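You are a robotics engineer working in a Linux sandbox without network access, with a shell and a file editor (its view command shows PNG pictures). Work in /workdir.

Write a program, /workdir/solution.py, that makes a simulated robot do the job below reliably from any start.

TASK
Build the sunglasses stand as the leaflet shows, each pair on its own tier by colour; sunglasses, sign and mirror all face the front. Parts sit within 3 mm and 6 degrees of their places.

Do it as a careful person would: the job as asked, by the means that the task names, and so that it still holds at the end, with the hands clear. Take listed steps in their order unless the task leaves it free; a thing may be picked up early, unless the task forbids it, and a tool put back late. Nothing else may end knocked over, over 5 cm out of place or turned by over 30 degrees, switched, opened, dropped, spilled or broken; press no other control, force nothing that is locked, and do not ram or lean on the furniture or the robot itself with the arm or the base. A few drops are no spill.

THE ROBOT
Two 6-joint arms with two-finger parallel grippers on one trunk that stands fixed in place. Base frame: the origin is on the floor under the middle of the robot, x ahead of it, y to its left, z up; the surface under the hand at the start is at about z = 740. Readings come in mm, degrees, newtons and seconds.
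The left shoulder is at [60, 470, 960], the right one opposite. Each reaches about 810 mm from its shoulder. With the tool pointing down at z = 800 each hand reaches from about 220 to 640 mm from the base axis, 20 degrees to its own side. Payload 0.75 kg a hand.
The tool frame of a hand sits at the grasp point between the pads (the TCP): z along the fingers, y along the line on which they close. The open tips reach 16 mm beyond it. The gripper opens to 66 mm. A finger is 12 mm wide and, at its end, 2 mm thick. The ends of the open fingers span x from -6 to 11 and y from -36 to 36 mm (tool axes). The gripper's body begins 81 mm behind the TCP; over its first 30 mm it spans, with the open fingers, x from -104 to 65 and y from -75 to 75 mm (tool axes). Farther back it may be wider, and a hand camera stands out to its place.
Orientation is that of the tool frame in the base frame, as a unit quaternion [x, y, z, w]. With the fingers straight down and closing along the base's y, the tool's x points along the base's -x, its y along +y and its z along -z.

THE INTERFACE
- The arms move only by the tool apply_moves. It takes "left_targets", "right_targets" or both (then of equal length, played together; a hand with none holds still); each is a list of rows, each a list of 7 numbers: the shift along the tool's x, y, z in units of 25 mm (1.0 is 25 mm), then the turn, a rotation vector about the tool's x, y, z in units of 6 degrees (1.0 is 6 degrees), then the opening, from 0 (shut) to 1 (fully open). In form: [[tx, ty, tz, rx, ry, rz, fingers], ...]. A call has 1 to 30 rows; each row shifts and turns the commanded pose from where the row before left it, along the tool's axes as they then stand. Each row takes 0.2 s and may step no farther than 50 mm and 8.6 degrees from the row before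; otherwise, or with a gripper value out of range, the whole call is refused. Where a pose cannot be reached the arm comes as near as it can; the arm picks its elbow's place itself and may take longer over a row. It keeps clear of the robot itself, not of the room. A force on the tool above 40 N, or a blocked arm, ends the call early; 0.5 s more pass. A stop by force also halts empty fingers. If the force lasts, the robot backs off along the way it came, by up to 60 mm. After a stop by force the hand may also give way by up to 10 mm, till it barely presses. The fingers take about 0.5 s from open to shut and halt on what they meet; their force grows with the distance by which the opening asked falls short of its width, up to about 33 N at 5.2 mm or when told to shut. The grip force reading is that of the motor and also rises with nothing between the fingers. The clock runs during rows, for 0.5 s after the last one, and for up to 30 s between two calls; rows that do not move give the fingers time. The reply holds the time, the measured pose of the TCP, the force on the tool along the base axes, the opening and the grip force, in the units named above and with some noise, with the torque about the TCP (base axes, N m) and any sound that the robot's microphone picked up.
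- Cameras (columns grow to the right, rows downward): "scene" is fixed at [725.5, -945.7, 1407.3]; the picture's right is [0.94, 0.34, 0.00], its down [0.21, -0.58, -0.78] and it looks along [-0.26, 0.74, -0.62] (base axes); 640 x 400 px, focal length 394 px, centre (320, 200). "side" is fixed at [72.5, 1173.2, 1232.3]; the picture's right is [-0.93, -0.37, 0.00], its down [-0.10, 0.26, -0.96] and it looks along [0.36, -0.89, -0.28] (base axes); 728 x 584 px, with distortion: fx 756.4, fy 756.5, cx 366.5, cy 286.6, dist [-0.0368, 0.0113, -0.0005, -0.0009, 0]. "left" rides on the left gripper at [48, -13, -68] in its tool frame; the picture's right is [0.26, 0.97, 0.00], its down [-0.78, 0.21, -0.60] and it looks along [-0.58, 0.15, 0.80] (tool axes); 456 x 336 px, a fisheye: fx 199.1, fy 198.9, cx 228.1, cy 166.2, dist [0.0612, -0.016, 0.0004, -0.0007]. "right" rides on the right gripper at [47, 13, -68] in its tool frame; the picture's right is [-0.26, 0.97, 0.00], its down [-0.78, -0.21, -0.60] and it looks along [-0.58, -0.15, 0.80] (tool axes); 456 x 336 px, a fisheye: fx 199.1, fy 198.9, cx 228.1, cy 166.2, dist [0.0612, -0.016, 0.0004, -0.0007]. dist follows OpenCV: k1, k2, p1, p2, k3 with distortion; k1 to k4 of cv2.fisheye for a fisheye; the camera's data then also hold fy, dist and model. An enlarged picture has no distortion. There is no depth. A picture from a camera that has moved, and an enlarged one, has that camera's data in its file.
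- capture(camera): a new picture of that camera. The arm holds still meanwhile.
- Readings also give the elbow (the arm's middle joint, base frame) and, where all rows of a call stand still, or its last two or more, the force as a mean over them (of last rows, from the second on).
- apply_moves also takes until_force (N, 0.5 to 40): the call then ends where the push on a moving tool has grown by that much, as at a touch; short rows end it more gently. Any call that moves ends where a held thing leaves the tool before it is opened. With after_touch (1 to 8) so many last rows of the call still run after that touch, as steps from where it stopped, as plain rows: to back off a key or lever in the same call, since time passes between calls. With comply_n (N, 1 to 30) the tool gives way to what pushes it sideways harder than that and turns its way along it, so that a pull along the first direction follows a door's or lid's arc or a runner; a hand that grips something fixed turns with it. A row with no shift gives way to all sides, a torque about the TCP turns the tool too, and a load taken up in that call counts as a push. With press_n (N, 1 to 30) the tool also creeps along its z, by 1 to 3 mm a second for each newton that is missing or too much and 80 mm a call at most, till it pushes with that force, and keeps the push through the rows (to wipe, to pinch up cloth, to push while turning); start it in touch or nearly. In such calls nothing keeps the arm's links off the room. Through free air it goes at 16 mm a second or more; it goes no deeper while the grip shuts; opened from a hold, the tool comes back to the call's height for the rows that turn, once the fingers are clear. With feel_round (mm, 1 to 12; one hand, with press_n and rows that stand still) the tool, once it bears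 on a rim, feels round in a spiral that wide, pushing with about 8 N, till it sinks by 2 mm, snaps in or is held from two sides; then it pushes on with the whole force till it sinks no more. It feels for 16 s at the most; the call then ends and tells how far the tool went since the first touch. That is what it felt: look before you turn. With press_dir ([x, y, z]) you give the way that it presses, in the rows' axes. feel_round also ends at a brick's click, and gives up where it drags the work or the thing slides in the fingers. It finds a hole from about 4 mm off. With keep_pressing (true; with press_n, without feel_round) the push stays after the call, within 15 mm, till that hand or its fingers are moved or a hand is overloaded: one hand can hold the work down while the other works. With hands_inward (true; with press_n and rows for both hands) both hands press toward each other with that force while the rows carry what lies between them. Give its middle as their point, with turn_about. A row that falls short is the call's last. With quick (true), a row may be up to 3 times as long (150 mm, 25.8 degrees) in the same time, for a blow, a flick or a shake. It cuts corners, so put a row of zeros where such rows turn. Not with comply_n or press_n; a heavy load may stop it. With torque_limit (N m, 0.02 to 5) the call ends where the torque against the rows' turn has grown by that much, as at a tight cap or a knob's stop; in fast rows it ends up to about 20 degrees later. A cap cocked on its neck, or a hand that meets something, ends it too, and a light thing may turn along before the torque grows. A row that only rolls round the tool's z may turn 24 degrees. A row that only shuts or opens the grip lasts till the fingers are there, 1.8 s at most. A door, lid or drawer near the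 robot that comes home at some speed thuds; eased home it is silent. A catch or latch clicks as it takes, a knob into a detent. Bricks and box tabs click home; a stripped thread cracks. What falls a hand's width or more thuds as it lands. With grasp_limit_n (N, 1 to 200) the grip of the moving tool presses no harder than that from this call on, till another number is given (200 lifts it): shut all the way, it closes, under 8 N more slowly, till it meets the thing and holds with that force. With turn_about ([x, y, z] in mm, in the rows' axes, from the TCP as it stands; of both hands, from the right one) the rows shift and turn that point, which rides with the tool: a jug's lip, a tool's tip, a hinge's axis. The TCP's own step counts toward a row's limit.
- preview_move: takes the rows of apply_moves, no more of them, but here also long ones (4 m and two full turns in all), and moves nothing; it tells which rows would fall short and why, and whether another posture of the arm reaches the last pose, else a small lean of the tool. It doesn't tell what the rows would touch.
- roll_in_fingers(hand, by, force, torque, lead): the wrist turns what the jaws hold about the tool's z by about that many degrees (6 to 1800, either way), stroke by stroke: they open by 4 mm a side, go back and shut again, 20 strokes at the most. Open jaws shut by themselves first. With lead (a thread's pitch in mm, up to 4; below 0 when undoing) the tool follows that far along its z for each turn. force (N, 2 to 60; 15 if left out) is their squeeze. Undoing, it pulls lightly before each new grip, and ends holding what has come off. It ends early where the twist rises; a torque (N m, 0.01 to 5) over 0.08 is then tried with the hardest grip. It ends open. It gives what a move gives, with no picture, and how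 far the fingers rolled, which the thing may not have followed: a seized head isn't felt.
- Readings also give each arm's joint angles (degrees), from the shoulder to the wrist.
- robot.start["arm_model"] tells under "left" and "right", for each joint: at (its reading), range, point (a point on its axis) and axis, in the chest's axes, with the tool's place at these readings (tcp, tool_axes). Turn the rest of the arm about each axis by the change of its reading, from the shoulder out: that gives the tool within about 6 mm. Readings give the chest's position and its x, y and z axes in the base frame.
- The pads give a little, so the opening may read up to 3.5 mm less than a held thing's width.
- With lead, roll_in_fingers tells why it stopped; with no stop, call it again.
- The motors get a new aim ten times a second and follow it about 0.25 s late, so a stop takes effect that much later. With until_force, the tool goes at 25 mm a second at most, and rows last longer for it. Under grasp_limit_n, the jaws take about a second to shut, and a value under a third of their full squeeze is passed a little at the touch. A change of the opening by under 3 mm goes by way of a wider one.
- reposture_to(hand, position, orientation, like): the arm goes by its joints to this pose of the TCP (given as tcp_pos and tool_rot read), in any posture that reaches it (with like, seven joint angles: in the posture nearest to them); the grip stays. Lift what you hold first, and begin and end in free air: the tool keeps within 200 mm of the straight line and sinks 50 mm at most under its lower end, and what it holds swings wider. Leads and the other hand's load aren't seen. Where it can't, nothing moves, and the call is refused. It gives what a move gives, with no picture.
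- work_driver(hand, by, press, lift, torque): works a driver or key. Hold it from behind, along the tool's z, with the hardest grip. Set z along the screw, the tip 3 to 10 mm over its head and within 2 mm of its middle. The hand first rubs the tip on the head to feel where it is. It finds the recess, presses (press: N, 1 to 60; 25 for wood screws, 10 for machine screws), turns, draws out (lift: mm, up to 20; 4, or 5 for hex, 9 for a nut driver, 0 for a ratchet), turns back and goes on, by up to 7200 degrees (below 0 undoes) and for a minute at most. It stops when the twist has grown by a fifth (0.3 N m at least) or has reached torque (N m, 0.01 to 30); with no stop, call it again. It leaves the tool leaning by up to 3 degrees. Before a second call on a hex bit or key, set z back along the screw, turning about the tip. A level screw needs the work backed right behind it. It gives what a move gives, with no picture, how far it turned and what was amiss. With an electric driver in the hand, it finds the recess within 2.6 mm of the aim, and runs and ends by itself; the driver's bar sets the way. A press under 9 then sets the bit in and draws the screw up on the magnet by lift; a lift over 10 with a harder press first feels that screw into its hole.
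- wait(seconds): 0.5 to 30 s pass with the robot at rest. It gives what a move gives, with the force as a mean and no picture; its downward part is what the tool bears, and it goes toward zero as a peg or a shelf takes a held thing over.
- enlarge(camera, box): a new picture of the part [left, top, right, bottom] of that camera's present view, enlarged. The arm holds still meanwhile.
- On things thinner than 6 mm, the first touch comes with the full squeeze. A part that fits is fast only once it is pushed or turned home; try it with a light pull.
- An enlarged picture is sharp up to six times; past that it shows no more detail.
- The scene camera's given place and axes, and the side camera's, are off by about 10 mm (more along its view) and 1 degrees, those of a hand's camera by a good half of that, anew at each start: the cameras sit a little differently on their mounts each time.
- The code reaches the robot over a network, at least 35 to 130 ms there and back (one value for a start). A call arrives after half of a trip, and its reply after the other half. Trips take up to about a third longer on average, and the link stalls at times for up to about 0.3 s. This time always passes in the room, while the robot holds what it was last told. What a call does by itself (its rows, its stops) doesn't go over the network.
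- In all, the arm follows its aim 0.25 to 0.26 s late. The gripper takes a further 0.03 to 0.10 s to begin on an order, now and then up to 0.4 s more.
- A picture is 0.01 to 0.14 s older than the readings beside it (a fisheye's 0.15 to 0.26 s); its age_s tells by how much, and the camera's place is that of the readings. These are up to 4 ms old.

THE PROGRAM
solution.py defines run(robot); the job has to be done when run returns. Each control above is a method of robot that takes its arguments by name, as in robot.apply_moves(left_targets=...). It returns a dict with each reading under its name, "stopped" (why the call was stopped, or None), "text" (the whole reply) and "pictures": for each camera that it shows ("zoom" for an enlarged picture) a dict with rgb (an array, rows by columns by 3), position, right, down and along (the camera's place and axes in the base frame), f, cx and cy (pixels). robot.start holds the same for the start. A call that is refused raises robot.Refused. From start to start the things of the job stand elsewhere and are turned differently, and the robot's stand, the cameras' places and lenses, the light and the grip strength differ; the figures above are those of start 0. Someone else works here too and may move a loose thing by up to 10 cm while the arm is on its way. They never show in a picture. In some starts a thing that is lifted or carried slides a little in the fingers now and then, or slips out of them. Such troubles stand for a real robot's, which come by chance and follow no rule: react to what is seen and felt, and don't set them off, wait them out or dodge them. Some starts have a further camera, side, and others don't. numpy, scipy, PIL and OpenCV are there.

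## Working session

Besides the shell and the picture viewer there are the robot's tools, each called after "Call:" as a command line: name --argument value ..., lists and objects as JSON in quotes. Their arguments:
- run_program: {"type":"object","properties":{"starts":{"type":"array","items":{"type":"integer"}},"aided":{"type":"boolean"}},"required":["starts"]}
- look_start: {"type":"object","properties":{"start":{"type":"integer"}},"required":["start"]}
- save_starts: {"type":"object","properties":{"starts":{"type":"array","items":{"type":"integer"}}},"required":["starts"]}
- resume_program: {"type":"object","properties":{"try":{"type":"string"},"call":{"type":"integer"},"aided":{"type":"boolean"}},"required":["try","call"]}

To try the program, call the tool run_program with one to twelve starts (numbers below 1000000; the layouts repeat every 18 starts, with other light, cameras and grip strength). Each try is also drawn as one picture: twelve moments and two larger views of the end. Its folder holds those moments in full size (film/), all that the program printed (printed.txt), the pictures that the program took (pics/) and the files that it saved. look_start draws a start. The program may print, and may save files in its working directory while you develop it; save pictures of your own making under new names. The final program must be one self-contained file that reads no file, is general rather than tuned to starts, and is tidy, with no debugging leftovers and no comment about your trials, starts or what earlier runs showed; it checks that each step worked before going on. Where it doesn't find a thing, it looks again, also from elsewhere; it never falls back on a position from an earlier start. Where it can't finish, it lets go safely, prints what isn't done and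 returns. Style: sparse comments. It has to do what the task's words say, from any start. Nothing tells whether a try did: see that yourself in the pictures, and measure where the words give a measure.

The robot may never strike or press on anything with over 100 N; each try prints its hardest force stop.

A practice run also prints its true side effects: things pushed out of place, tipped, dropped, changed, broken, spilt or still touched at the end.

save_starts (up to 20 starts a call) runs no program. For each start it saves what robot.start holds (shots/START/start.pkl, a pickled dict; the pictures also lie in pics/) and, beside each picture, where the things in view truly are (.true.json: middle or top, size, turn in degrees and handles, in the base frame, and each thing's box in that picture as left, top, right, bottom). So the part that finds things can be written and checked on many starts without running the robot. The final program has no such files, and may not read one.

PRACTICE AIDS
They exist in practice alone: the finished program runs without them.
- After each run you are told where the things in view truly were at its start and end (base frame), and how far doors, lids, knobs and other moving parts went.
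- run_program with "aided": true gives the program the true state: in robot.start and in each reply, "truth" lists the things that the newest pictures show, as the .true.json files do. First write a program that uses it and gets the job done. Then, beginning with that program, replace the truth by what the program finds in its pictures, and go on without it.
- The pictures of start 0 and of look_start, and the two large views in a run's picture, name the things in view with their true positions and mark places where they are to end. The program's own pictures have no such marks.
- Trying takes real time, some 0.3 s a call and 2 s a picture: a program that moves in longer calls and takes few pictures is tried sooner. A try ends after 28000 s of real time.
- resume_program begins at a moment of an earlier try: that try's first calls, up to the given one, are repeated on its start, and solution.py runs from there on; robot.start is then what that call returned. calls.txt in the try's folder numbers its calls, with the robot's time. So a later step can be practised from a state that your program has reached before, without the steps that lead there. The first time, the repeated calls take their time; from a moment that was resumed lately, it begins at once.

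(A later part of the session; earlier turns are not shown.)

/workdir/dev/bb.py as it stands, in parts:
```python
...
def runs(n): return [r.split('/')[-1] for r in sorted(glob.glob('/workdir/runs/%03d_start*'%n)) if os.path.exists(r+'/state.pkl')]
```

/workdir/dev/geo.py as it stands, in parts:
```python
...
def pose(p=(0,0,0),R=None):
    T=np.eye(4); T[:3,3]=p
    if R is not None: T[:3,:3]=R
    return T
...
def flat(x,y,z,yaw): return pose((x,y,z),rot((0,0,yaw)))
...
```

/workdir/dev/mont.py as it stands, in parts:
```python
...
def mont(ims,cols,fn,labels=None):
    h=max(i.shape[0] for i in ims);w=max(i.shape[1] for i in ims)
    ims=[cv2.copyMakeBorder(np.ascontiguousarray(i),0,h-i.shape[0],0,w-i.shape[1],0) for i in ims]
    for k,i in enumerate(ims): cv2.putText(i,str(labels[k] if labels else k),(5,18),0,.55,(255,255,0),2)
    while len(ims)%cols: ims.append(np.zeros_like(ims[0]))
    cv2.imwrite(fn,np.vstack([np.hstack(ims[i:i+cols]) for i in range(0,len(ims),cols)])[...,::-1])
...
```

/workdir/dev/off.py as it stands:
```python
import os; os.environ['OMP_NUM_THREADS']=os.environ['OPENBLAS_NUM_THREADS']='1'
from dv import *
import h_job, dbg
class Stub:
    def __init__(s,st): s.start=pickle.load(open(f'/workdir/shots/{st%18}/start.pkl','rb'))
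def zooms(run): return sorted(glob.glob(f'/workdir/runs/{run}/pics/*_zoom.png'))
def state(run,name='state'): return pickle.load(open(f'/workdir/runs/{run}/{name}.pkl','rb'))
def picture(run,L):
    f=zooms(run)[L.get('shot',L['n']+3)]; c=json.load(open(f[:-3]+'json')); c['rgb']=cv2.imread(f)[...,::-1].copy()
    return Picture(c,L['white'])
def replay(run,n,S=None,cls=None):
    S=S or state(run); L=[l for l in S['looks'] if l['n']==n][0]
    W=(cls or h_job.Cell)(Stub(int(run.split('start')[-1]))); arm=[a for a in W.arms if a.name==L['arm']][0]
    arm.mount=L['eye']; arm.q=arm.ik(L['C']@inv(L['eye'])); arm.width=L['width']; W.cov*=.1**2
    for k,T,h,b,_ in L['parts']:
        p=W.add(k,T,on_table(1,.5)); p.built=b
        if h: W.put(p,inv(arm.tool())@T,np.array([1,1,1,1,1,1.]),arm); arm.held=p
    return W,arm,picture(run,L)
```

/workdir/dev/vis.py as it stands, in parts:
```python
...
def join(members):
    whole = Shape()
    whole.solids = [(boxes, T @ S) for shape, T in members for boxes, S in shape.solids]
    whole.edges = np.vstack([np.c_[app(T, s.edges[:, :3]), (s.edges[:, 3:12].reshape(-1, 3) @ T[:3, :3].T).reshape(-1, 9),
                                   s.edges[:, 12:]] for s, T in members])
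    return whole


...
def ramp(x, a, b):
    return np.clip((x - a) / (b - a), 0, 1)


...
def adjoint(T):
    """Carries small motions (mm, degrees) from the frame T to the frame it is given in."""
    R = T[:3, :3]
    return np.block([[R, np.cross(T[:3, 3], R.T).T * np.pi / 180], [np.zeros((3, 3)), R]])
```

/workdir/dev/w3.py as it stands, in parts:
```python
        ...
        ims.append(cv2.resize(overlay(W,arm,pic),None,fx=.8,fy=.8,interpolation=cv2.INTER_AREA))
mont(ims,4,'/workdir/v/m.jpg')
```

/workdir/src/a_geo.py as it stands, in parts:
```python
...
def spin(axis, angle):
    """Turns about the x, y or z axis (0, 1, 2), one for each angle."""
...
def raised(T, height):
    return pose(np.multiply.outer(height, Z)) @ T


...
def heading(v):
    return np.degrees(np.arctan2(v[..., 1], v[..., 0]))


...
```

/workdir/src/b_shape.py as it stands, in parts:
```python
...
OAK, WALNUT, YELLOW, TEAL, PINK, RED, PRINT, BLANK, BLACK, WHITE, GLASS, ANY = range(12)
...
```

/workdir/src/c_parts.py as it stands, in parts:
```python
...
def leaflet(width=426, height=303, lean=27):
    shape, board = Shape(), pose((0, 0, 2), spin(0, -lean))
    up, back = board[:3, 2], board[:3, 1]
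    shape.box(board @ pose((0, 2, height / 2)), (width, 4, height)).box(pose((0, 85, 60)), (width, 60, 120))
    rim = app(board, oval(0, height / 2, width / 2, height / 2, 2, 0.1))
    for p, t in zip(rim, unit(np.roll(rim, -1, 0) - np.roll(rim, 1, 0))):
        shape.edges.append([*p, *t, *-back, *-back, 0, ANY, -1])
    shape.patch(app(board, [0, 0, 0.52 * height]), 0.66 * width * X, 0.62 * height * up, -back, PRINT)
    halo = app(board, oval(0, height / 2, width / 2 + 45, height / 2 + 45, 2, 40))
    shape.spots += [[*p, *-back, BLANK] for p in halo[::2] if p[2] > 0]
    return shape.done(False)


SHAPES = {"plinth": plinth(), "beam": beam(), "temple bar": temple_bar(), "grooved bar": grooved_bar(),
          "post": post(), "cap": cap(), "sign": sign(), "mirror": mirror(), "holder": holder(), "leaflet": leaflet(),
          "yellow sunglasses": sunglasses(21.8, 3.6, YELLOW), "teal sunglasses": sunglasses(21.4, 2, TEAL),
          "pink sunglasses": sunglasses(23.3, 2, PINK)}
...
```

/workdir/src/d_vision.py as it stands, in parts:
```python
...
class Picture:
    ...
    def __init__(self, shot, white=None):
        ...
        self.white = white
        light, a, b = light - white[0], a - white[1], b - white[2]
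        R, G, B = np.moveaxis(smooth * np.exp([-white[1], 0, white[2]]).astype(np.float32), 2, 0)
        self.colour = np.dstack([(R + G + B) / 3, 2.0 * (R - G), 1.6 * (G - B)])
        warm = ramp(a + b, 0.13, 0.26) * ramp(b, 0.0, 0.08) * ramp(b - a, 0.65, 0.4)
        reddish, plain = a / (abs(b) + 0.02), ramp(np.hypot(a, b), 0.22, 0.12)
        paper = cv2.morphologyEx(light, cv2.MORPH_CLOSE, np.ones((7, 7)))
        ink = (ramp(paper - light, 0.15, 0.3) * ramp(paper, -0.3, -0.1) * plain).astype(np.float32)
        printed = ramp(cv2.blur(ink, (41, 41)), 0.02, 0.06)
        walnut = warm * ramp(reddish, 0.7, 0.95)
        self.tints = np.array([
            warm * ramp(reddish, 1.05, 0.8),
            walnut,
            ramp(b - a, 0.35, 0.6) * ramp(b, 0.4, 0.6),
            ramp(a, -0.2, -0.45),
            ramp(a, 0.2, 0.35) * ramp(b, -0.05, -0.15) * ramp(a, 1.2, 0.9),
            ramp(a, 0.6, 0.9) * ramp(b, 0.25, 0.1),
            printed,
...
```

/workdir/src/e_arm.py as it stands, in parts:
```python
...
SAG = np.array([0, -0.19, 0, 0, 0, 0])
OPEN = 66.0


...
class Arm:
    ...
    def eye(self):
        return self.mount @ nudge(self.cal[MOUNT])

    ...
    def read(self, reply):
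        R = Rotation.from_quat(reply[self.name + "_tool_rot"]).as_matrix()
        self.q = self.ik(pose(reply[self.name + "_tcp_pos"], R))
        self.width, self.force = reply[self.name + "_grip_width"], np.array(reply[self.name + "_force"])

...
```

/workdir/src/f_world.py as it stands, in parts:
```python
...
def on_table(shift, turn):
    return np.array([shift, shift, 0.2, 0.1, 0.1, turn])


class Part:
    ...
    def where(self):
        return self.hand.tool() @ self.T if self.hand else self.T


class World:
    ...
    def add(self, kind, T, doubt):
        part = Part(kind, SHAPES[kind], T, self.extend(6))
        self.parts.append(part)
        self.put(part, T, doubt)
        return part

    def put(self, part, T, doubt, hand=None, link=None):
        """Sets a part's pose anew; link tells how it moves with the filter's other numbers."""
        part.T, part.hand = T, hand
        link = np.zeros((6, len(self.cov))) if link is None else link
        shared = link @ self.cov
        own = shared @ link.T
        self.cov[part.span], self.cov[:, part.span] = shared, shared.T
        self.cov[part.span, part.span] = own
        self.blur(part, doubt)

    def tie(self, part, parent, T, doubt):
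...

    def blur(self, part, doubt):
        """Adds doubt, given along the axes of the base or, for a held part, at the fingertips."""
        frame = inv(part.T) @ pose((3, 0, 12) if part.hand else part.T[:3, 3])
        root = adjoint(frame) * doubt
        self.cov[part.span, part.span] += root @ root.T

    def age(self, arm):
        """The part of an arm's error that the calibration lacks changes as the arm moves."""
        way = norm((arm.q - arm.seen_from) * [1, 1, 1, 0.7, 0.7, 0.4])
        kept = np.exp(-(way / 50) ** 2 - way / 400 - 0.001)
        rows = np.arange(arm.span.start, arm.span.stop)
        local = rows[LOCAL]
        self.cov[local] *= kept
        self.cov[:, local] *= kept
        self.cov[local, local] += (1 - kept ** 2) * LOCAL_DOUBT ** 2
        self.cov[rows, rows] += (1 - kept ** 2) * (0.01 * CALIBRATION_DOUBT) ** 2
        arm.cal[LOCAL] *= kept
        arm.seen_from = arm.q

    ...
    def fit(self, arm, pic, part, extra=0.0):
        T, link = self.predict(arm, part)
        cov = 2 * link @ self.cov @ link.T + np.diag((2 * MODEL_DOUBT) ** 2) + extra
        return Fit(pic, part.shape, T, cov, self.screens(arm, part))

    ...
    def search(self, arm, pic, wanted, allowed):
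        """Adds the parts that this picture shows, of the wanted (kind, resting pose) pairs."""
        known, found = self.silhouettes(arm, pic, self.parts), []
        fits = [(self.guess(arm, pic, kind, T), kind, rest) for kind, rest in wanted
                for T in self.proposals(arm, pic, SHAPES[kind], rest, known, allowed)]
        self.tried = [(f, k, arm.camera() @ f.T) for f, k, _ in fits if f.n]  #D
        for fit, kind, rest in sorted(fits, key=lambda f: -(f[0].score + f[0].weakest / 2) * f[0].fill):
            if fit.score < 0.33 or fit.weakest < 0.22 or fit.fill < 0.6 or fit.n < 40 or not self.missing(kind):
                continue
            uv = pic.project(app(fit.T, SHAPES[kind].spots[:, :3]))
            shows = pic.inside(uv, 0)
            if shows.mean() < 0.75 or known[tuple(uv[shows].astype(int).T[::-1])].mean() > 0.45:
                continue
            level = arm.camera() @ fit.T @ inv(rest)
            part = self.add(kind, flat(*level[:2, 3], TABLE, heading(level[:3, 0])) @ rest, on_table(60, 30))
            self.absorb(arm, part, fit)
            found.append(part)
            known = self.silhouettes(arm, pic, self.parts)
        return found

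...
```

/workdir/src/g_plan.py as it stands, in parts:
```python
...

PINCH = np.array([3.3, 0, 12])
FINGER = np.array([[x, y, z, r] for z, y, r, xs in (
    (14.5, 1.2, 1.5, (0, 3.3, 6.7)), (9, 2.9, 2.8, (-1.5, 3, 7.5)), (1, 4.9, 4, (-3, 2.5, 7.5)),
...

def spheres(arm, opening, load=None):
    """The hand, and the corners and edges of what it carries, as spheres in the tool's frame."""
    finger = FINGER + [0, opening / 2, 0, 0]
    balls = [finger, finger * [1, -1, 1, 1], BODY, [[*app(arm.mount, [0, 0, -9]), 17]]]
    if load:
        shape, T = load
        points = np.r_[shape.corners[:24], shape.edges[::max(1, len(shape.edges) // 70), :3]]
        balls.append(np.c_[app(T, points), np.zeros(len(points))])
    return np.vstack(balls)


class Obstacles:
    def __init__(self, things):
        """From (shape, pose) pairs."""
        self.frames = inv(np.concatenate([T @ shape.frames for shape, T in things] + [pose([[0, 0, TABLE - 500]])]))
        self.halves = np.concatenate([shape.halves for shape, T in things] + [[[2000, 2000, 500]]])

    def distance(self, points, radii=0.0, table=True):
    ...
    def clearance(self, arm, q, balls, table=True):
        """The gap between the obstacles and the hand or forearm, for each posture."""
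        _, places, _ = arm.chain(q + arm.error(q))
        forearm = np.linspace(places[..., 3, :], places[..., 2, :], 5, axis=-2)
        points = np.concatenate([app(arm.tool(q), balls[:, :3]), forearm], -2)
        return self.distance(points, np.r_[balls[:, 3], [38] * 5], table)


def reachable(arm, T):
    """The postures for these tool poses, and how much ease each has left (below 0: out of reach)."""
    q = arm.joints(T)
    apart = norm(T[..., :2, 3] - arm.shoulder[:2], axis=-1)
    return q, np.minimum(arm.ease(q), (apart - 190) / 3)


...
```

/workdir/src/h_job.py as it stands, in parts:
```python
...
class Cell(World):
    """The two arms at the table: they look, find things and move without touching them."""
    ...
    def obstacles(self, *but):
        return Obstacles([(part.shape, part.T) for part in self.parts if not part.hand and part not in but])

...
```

```bash
cd /workdir/src; python - <<'E'
s=open('d_vision.py').read()
s=s.replace("""        printed = ramp(cv2.blur(ink, (41, 41)), 0.02, 0.06)
""","""        inked = cv2.blur(ink, (61, 61)) > 0.015
        page = cv2.morphologyEx(light, cv2.MORPH_CLOSE, np.ones((21, 21)))
        printed = inked * ramp(page - (np.percentile(page[inked], 80) if inked.any() else 0), -0.25, -0.12)
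""")
open('d_vision.py','w').write(s)
s=open('c_parts.py').read()
s=s.replace("lean=27","lean=29.7").replace("width / 2 + 45, height / 2 + 45, 2, 40","width / 2 + 14, height / 2 + 14, 2, 10").replace("[0, 0, 0.52 * height]), 0.66 * width * X, 0.62 * height * up","[0, 0, height / 2]), 0.63 * width * X, 0.62 * height * up")
open('c_parts.py','w').write(s)
s=open('f_world.py').read()
s=s.replace("if fit.score < 0.33 or fit.weakest < 0.22","if fit.score < 0.44 or fit.weakest < 0.3")
open('f_world.py','w').write(s)
E
cd ../dev; cat > w4.py <<'E'
from bb import *
ims=[]
for r,n in [(r,5) for r in runs(9)]+[(r,14) for r in runs(8)]:
  for rep in range(3):
    W,arm,pic=replay(r,n); W.parts=[p for p in W.parts if p.kind!='leaflet']
    f=W.search(arm,pic,[('leaflet',np.eye(4))],lambda xy:(abs(xy - [540, -60]) < [340, 720]).all(1))
    print(r if rep==0 else '',(f[0].T[:2,3].round(),round(f[0].score,2)) if f else 'none',end='\n' if rep==2 else ' ')
  ims.append(cv2.resize(np.dstack([pic.tints[PRINT]*255]*3).astype(np.uint8),None,fx=.4,fy=.4))
mont(ims,5,'/workdir/v/m.jpg')
E
python w4.py
```

```text
009_start20 (array([706., 193.]), np.float64(0.77))  (array([705., 194.]), np.float64(0.77))  (array([706., 193.]), np.float64(0.77))
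009_start21 (array([679., 257.]), np.float64(0.73))  (array([679., 257.]), np.float64(0.73))  (array([679., 257.]), np.float64(0.73))
009_start22 (array([696., 399.]), np.float64(0.77))  (array([696., 399.]), np.float64(0.77))  (array([696., 399.]), np.float64(0.77))
009_start23 (array([688., 172.]), np.float64(0.81))  (array([688., 172.]), np.float64(0.81))  (array([688., 172.]), np.float64(0.81))
009_start24 (array([761., 213.]), np.float64(0.76))  (array([761., 213.]), np.float64(0.76))  (array([761., 213.]), np.float64(0.76))
009_start25 (array([725., 166.]), np.float64(0.79))  (array([725., 166.]), np.float64(0.79))  (array([725., 166.]), np.float64(0.79))
009_start26 (array([669., 248.]), np.float64(0.73))  (array([669., 248.]), np.float64(0.73))  (array([669., 248.]), np.float64(0.73))
009_start27 (array([715., 320.]), np.float64(0.76))  (array([715., 320.]), np.float64(0.76))  (array([715., 321.]), np.float64(0.76))
008_start0 (array([679., 230.]), np.float64(0.77))  (array([679., 230.]), np.float64(0.77))  (array([678., 230.]), np.float64(0.77))
008_start1 (array([716., 165.]), np.float64(0.62))  (array([702., 162.]), np.float64(0.76))  (array([702., 162.]), np.float64(0.76))
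```

View /workdir/v/m.jpg

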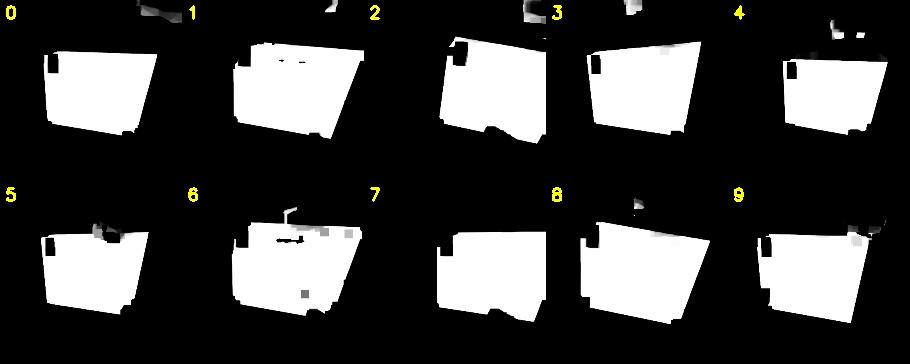

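```bash
cd /workdir/src; git init -q /workdir/src 2>/dev/null; python - <<'E'
s=open('f_world.py').read()
a=s.index("    def blur(self"); b=s.index("    def age(")
s=s[:a]+'''    def blur(self, parts, doubt):
        """Adds a shared doubt, given along the axes of the base or, for a held part, at the fingertips."""
        frame, root = pose(PINCH if parts[0].hand else parts[0].T[:3, 3]), np.zeros((len(self.cov), 6))
        for part in parts:
            root[part.span] = adjoint(inv(part.T) @ frame) * doubt
        self.cov += root @ root.T

'''+s[b:]
s=s.replace("        self.blur(part, doubt)\n","        self.blur([part], doubt)\n")
s=s.replace("fit.fill < 0.6","fit.fill < 0.5")
s=s.replace("""            part = self.add(kind, flat(*level[:2, 3], TABLE, heading(level[:3, 0])) @ rest, on_table(60, 30))
""","""            doubt = on_table(60, 30) + (kind == "leaflet") * np.array([0, 0, 4, 1.5, 1.5, 0])
            part = self.add(kind, flat(*level[:2, 3], TABLE, heading(level[:3, 0])) @ rest, doubt)
""")
open('f_world.py','w').write(s)
s=open('e_arm.py').read()
s=s.replace("OPEN = 66.0\n","OPEN, PINCH = 66.0, np.array([3.3, 0, 12])\n")
open('e_arm.py','w').write(s)
s=open('g_plan.py').read()
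s=s.replace("PINCH = np.array([3.3, 0, 12])\n","")
s=s.replace('''        self.frames = inv(np.concatenate([T @ shape.frames for shape, T in things] + [pose([[0, 0, TABLE - 500]])]))
        self.halves = np.concatenate([shape.halves for shape, T in things] + [[[2000, 2000, 500]]])
''','''        self.frames = inv(np.concatenate([T @ shape.frames for shape, T in things] + [pose(ROOM[:, :3])]))
        self.halves = np.concatenate([shape.halves for shape, T in things] + [ROOM[:, 3:]])
''')
s=s.replace("\n\ndef spheres","\nROOM = np.array([[0, 0, 500, 120, 600, 500], [0, 0, TABLE - 500, 2000, 2000, 500]])\n\n\ndef spheres",1).replace("40]])\n\nROOM","40]])\nROOM")
s+='''

# ---------------------------------------------------------------- grips

PINCHES = {  # where the pads meet the part, the axis along which they close, the width there, and a cost
    "plinth": [((0, 8, 30), X, 24, 0), ((0, 20, 50), X, 12, 25), ((0, 26, 62), Y, 22, 45)],
    "beam": [((0, 0, 7.5), X, 28, 0), ((0, 36, 7.5), X, 28, ROUGH), ((0, -36, 7.5), X, 28, ROUGH)],
    "temple bar": [((0, 0, 7.5), Y, 24, 0), ((35, 0, 7.5), Y, 24, ROUGH), ((-35, 0, 7.5), Y, 24, ROUGH)],
    "grooved bar": [((0, 0, 9), Y, 24, 0), ((35, 0, 9), Y, 24, ROUGH), ((-35, 0, 9), Y, 24, ROUGH)],
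    "post": [((0, 0, 40), X, 24, 0), ((0, 0, 40), Y, 48, 6), ((0, 0, 74), X, 12, 20), ((0, 0, 74), Y, 22, 20)],
    "cap": [((0, 0, 40), Y, 37.7, 0), ((0, 0, 40), X, 51.7, 8)],
    "sign": [((0, 0, 19), Y, 5, 0)],
    "mirror": [((0, 0, 50), Y, 6.2, 0)],
    "yellow sunglasses": [((0, 0, 29.8), Y, 6, 0)],
    "teal sunglasses": [((0, 0, 29.4), Y, 6, 0)],
    "pink sunglasses": [((0, 0, 31.3), Y, 6, 0)]}


class Grips:
    """All the ways to hold one kind of part: tool poses in its frame, leaning about the line between the pads."""

    def __init__(self, kind):
        rows = []
        for (point, axis, width, cost), side, tilt in itertools.product(PINCHES[kind], (1, -1), range(-72, 73, 9)):
            R = np.c_[np.cross(Z, side * axis), side * axis, -Z] @ spin(1, tilt)
            rows.append((pose(point - R @ PINCH, R), width, cost + 0.12 * abs(tilt) + 0.1 * abs(tilt - 20), cost))
        self.poses, self.widths, self.costs, kinds = (np.array(column) for column in zip(*rows))
        self.firm, self.openings = kinds != ROUGH, np.minimum(self.widths + 14, OPEN)


def access(arm, T, openings, obstacles, rise):
    """What it costs the open hand to go to each of these poses from above (infinite where it cannot)."""
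    q, ease = reachable(arm, raised(T, np.array([0, 0.25, 0.6, 1])[:, None] * rise))
    ease, cost = ease.min(0), np.full(len(T), np.inf)
    usable = (ease > 0) & (abs(q[0] - q[-1]).max(1) < 50)
    for opening in set(openings[usable]):
        rows, balls = usable & (openings == opening), spheres(arm, opening)
        height = (app(T[rows], balls[:, :3])[..., 2] - balls[:, 3] * np.where(balls[:, 3] > 5, 1.25, 1)).min(1)
        gap = obstacles.clearance(arm, q[:, rows], balls, False).min(0)
        cost[rows] = np.where((gap > 2) & (height > TABLE + 1), 2.5 * np.maximum(12 - gap, 0), np.inf)
    return cost + 1.5 * np.maximum(12 - ease, 0)
'''
s=s.replace("PINCHES = {","ROUGH = 30\nPINCHES = {")
open('g_plan.py','w').write(s)
s=open('c_parts.py').read()
s+='''

def leaflet_steps():
    """Each step's part, the earlier step whose part takes it, its place there and how deep it goes in."""
    steps, core, top = [("plinth", 0, (0, 0, 0), 0), ("sign", 0, (0, -74, 22), 10)], 0, np.array([0, 26, 36])
    for colour in ("yellow", "teal", "pink"):
        n = len(steps)
        steps += [("beam", core, top, 38), ("temple bar", n, (0, 67, 12), 9), ("grooved bar", n, (0, -67, 12), 9),
                  (colour + " sunglasses", n + 2, (0, 0, 10), 5), ("post", core, top + 24 * Z, 14)]
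        core, top = n + 4, 54 * Z
    return steps + [("cap", core, top, 38), ("mirror", core + 1, (0, 0, 53.5), 10)]


STEPS = leaflet_steps()
'''
open('c_parts.py','w').write(s)
E
cd ../dev; cat > p1.py <<'E'
from off import *
from g_plan import *
W=h_job.Cell(Stub(0)); G={k:Grips(k) for k in PINCHES}
def stand(T):
    P=[T]
    for k,par,pl,d in STEPS[1:]: P.append(P[par]@pose(pl))
    return P
for yaw in (-90,-60,-120,0):
  print('yaw',yaw)
  for x in (340,380,420,460):
    row=[]
    for y in (-200,-130,-60,0,60,130):
        P=stand(flat(x,y,TABLE,yaw)); worst={}
        for i,(k,par,pl,d) in enumerate(STEPS):
            if i not in (1,2,12,13,14,15,16,17,18): continue
            ob=Obstacles([(SHAPES[STEPS[j][0]],P[j]) for j in range(i)]); g=G[k]
            for arm in W.arms:
                left=k in('sign','mirror') or 'sungl' in k
                if (arm.side>0)!=left: continue
                c=(access(arm,P[i]@g.poses,g.openings,ob,d+30)+g.costs)[g.firm]
                worst.setdefault(arm.name,[]).append(c.min())
        row.append('R%3.0f/%3.0f L%3.0f/%3.0f'%(np.mean(worst['right']),max(worst['right']),np.mean(worst['left']),max(worst['left'])))
    print(x,' | '.join(row))
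E
time python p1.py
```

```text
yaw -90
340 R 10/ 23 Linf/inf | R 10/ 23 L  7/ 13 | R 11/ 25 L  5/ 10 | R 12/ 28 L  3/  6 | R 16/ 31 L  3/  4 | Rinf/inf L  2/  2
380 R 10/ 23 Linf/inf | R 10/ 23 L  9/ 15 | R 11/ 26 L  6/ 12 | R 14/ 31 L  4/  8 | Rinf/inf L  3/  6 | Rinf/inf L  3/  4
420 R 10/ 23 Linf/inf | R 11/ 26 Linf/inf | R 13/ 31 L  7/ 14 | Rinf/inf L  5/ 10 | Rinf/inf L  4/  8 | Rinf/inf L  3/  6
460 R 11/ 26 Linf/inf | R 12/ 31 Linf/inf | Rinf/inf L 12/ 27 | Rinf/inf L  6/ 12 | Rinf/inf L  5/ 10 | Rinf/inf L  4/  8
yaw -60
340 R 10/ 23 Linf/inf | R 10/ 23 L 10/ 15 | R 12/ 31 L  8/ 12 | Rinf/inf L  5/ 10 | Rinf/inf L  4/  8 | Rinf/inf L  3/  4
380 R 10/ 23 Linf/inf | R 12/ 28 L 12/ 16 | Rinf/inf L  9/ 13 | Rinf/inf L  6/ 10 | Rinf/inf L  4/  8 | Rinf/inf L  2/  2
420 R 12/ 28 Linf/inf | Rinf/inf L 18/ 23 | Rinf/inf L 10/ 13 | Rinf/inf L  7/ 10 | Rinf/inf L  4/  6 | Rinf/inf L  3/  4
460 Rinf/inf Linf/inf | Rinf/inf L 18/ 22 | Rinf/inf L 11/ 12 | Rinf/inf L  7/  8 | Rinf/inf L  5/  6 | Rinf/inf L  3/  4
yaw -120
340 R 10/ 23 Linf/inf | R 10/ 23 Linf/inf | R 11/ 23 Linf/inf | R 16/ 26 L  5/ 12 | Rinf/inf L  5/ 10 | Rinf/inf L  3/  4
380 R 10/ 23 Linf/inf | R 10/ 23 Linf/inf | R 12/ 25 Linf/inf | R 19/ 30 L 11/ 30 | Rinf/inf L  5/ 12 | Rinf/inf L  4/  8
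420 R 10/ 23 Linf/inf | R 10/ 23 Linf/inf | R 13/ 26 Linf/inf | Rinf/inf Linf/inf | Rinf/inf Linf/inf | Rinf/inf L  6/ 14
460 R 10/ 23 Linf/inf | R 11/ 25 Linf/inf | R 15/ 28 Linf/inf | Rinf/inf Linf/inf | Rinf/inf Linf/inf | Rinf/inf Linf/inf
yaw 0
340 R 10/ 23 Linf/inf | R 10/ 23 Linf/inf | R 11/ 28 Linf/inf | Rinf/inf L  7/  8 | Rinf/inf L  3/  4 | Rinf/inf L  2/  2
380 R 10/ 23 Linf/inf | R 11/ 25 Linf/inf | R 12/ 31 Linf/inf | Rinf/inf L  9/ 12 | Rinf/inf L  3/  4 | Rinf/inf L  2/  2
420 R 10/ 23 Linf/inf | R 11/ 26 Linf/inf | R 14/ 36 Linf/inf | Rinf/inf L 13/ 20 | Rinf/inf L  4/  6 | Rinf/inf L  2/  2
460 R 11/ 25 Linf/inf | R 12/ 28 Linf/inf | Rinf/inf Linf/inf | Rinf/inf Linf/inf | Rinf/inf L  6/  8 | Rinf/inf L  3/  4
real	0m5.623s
user	0m5.005s
sys	0m0.513s
```

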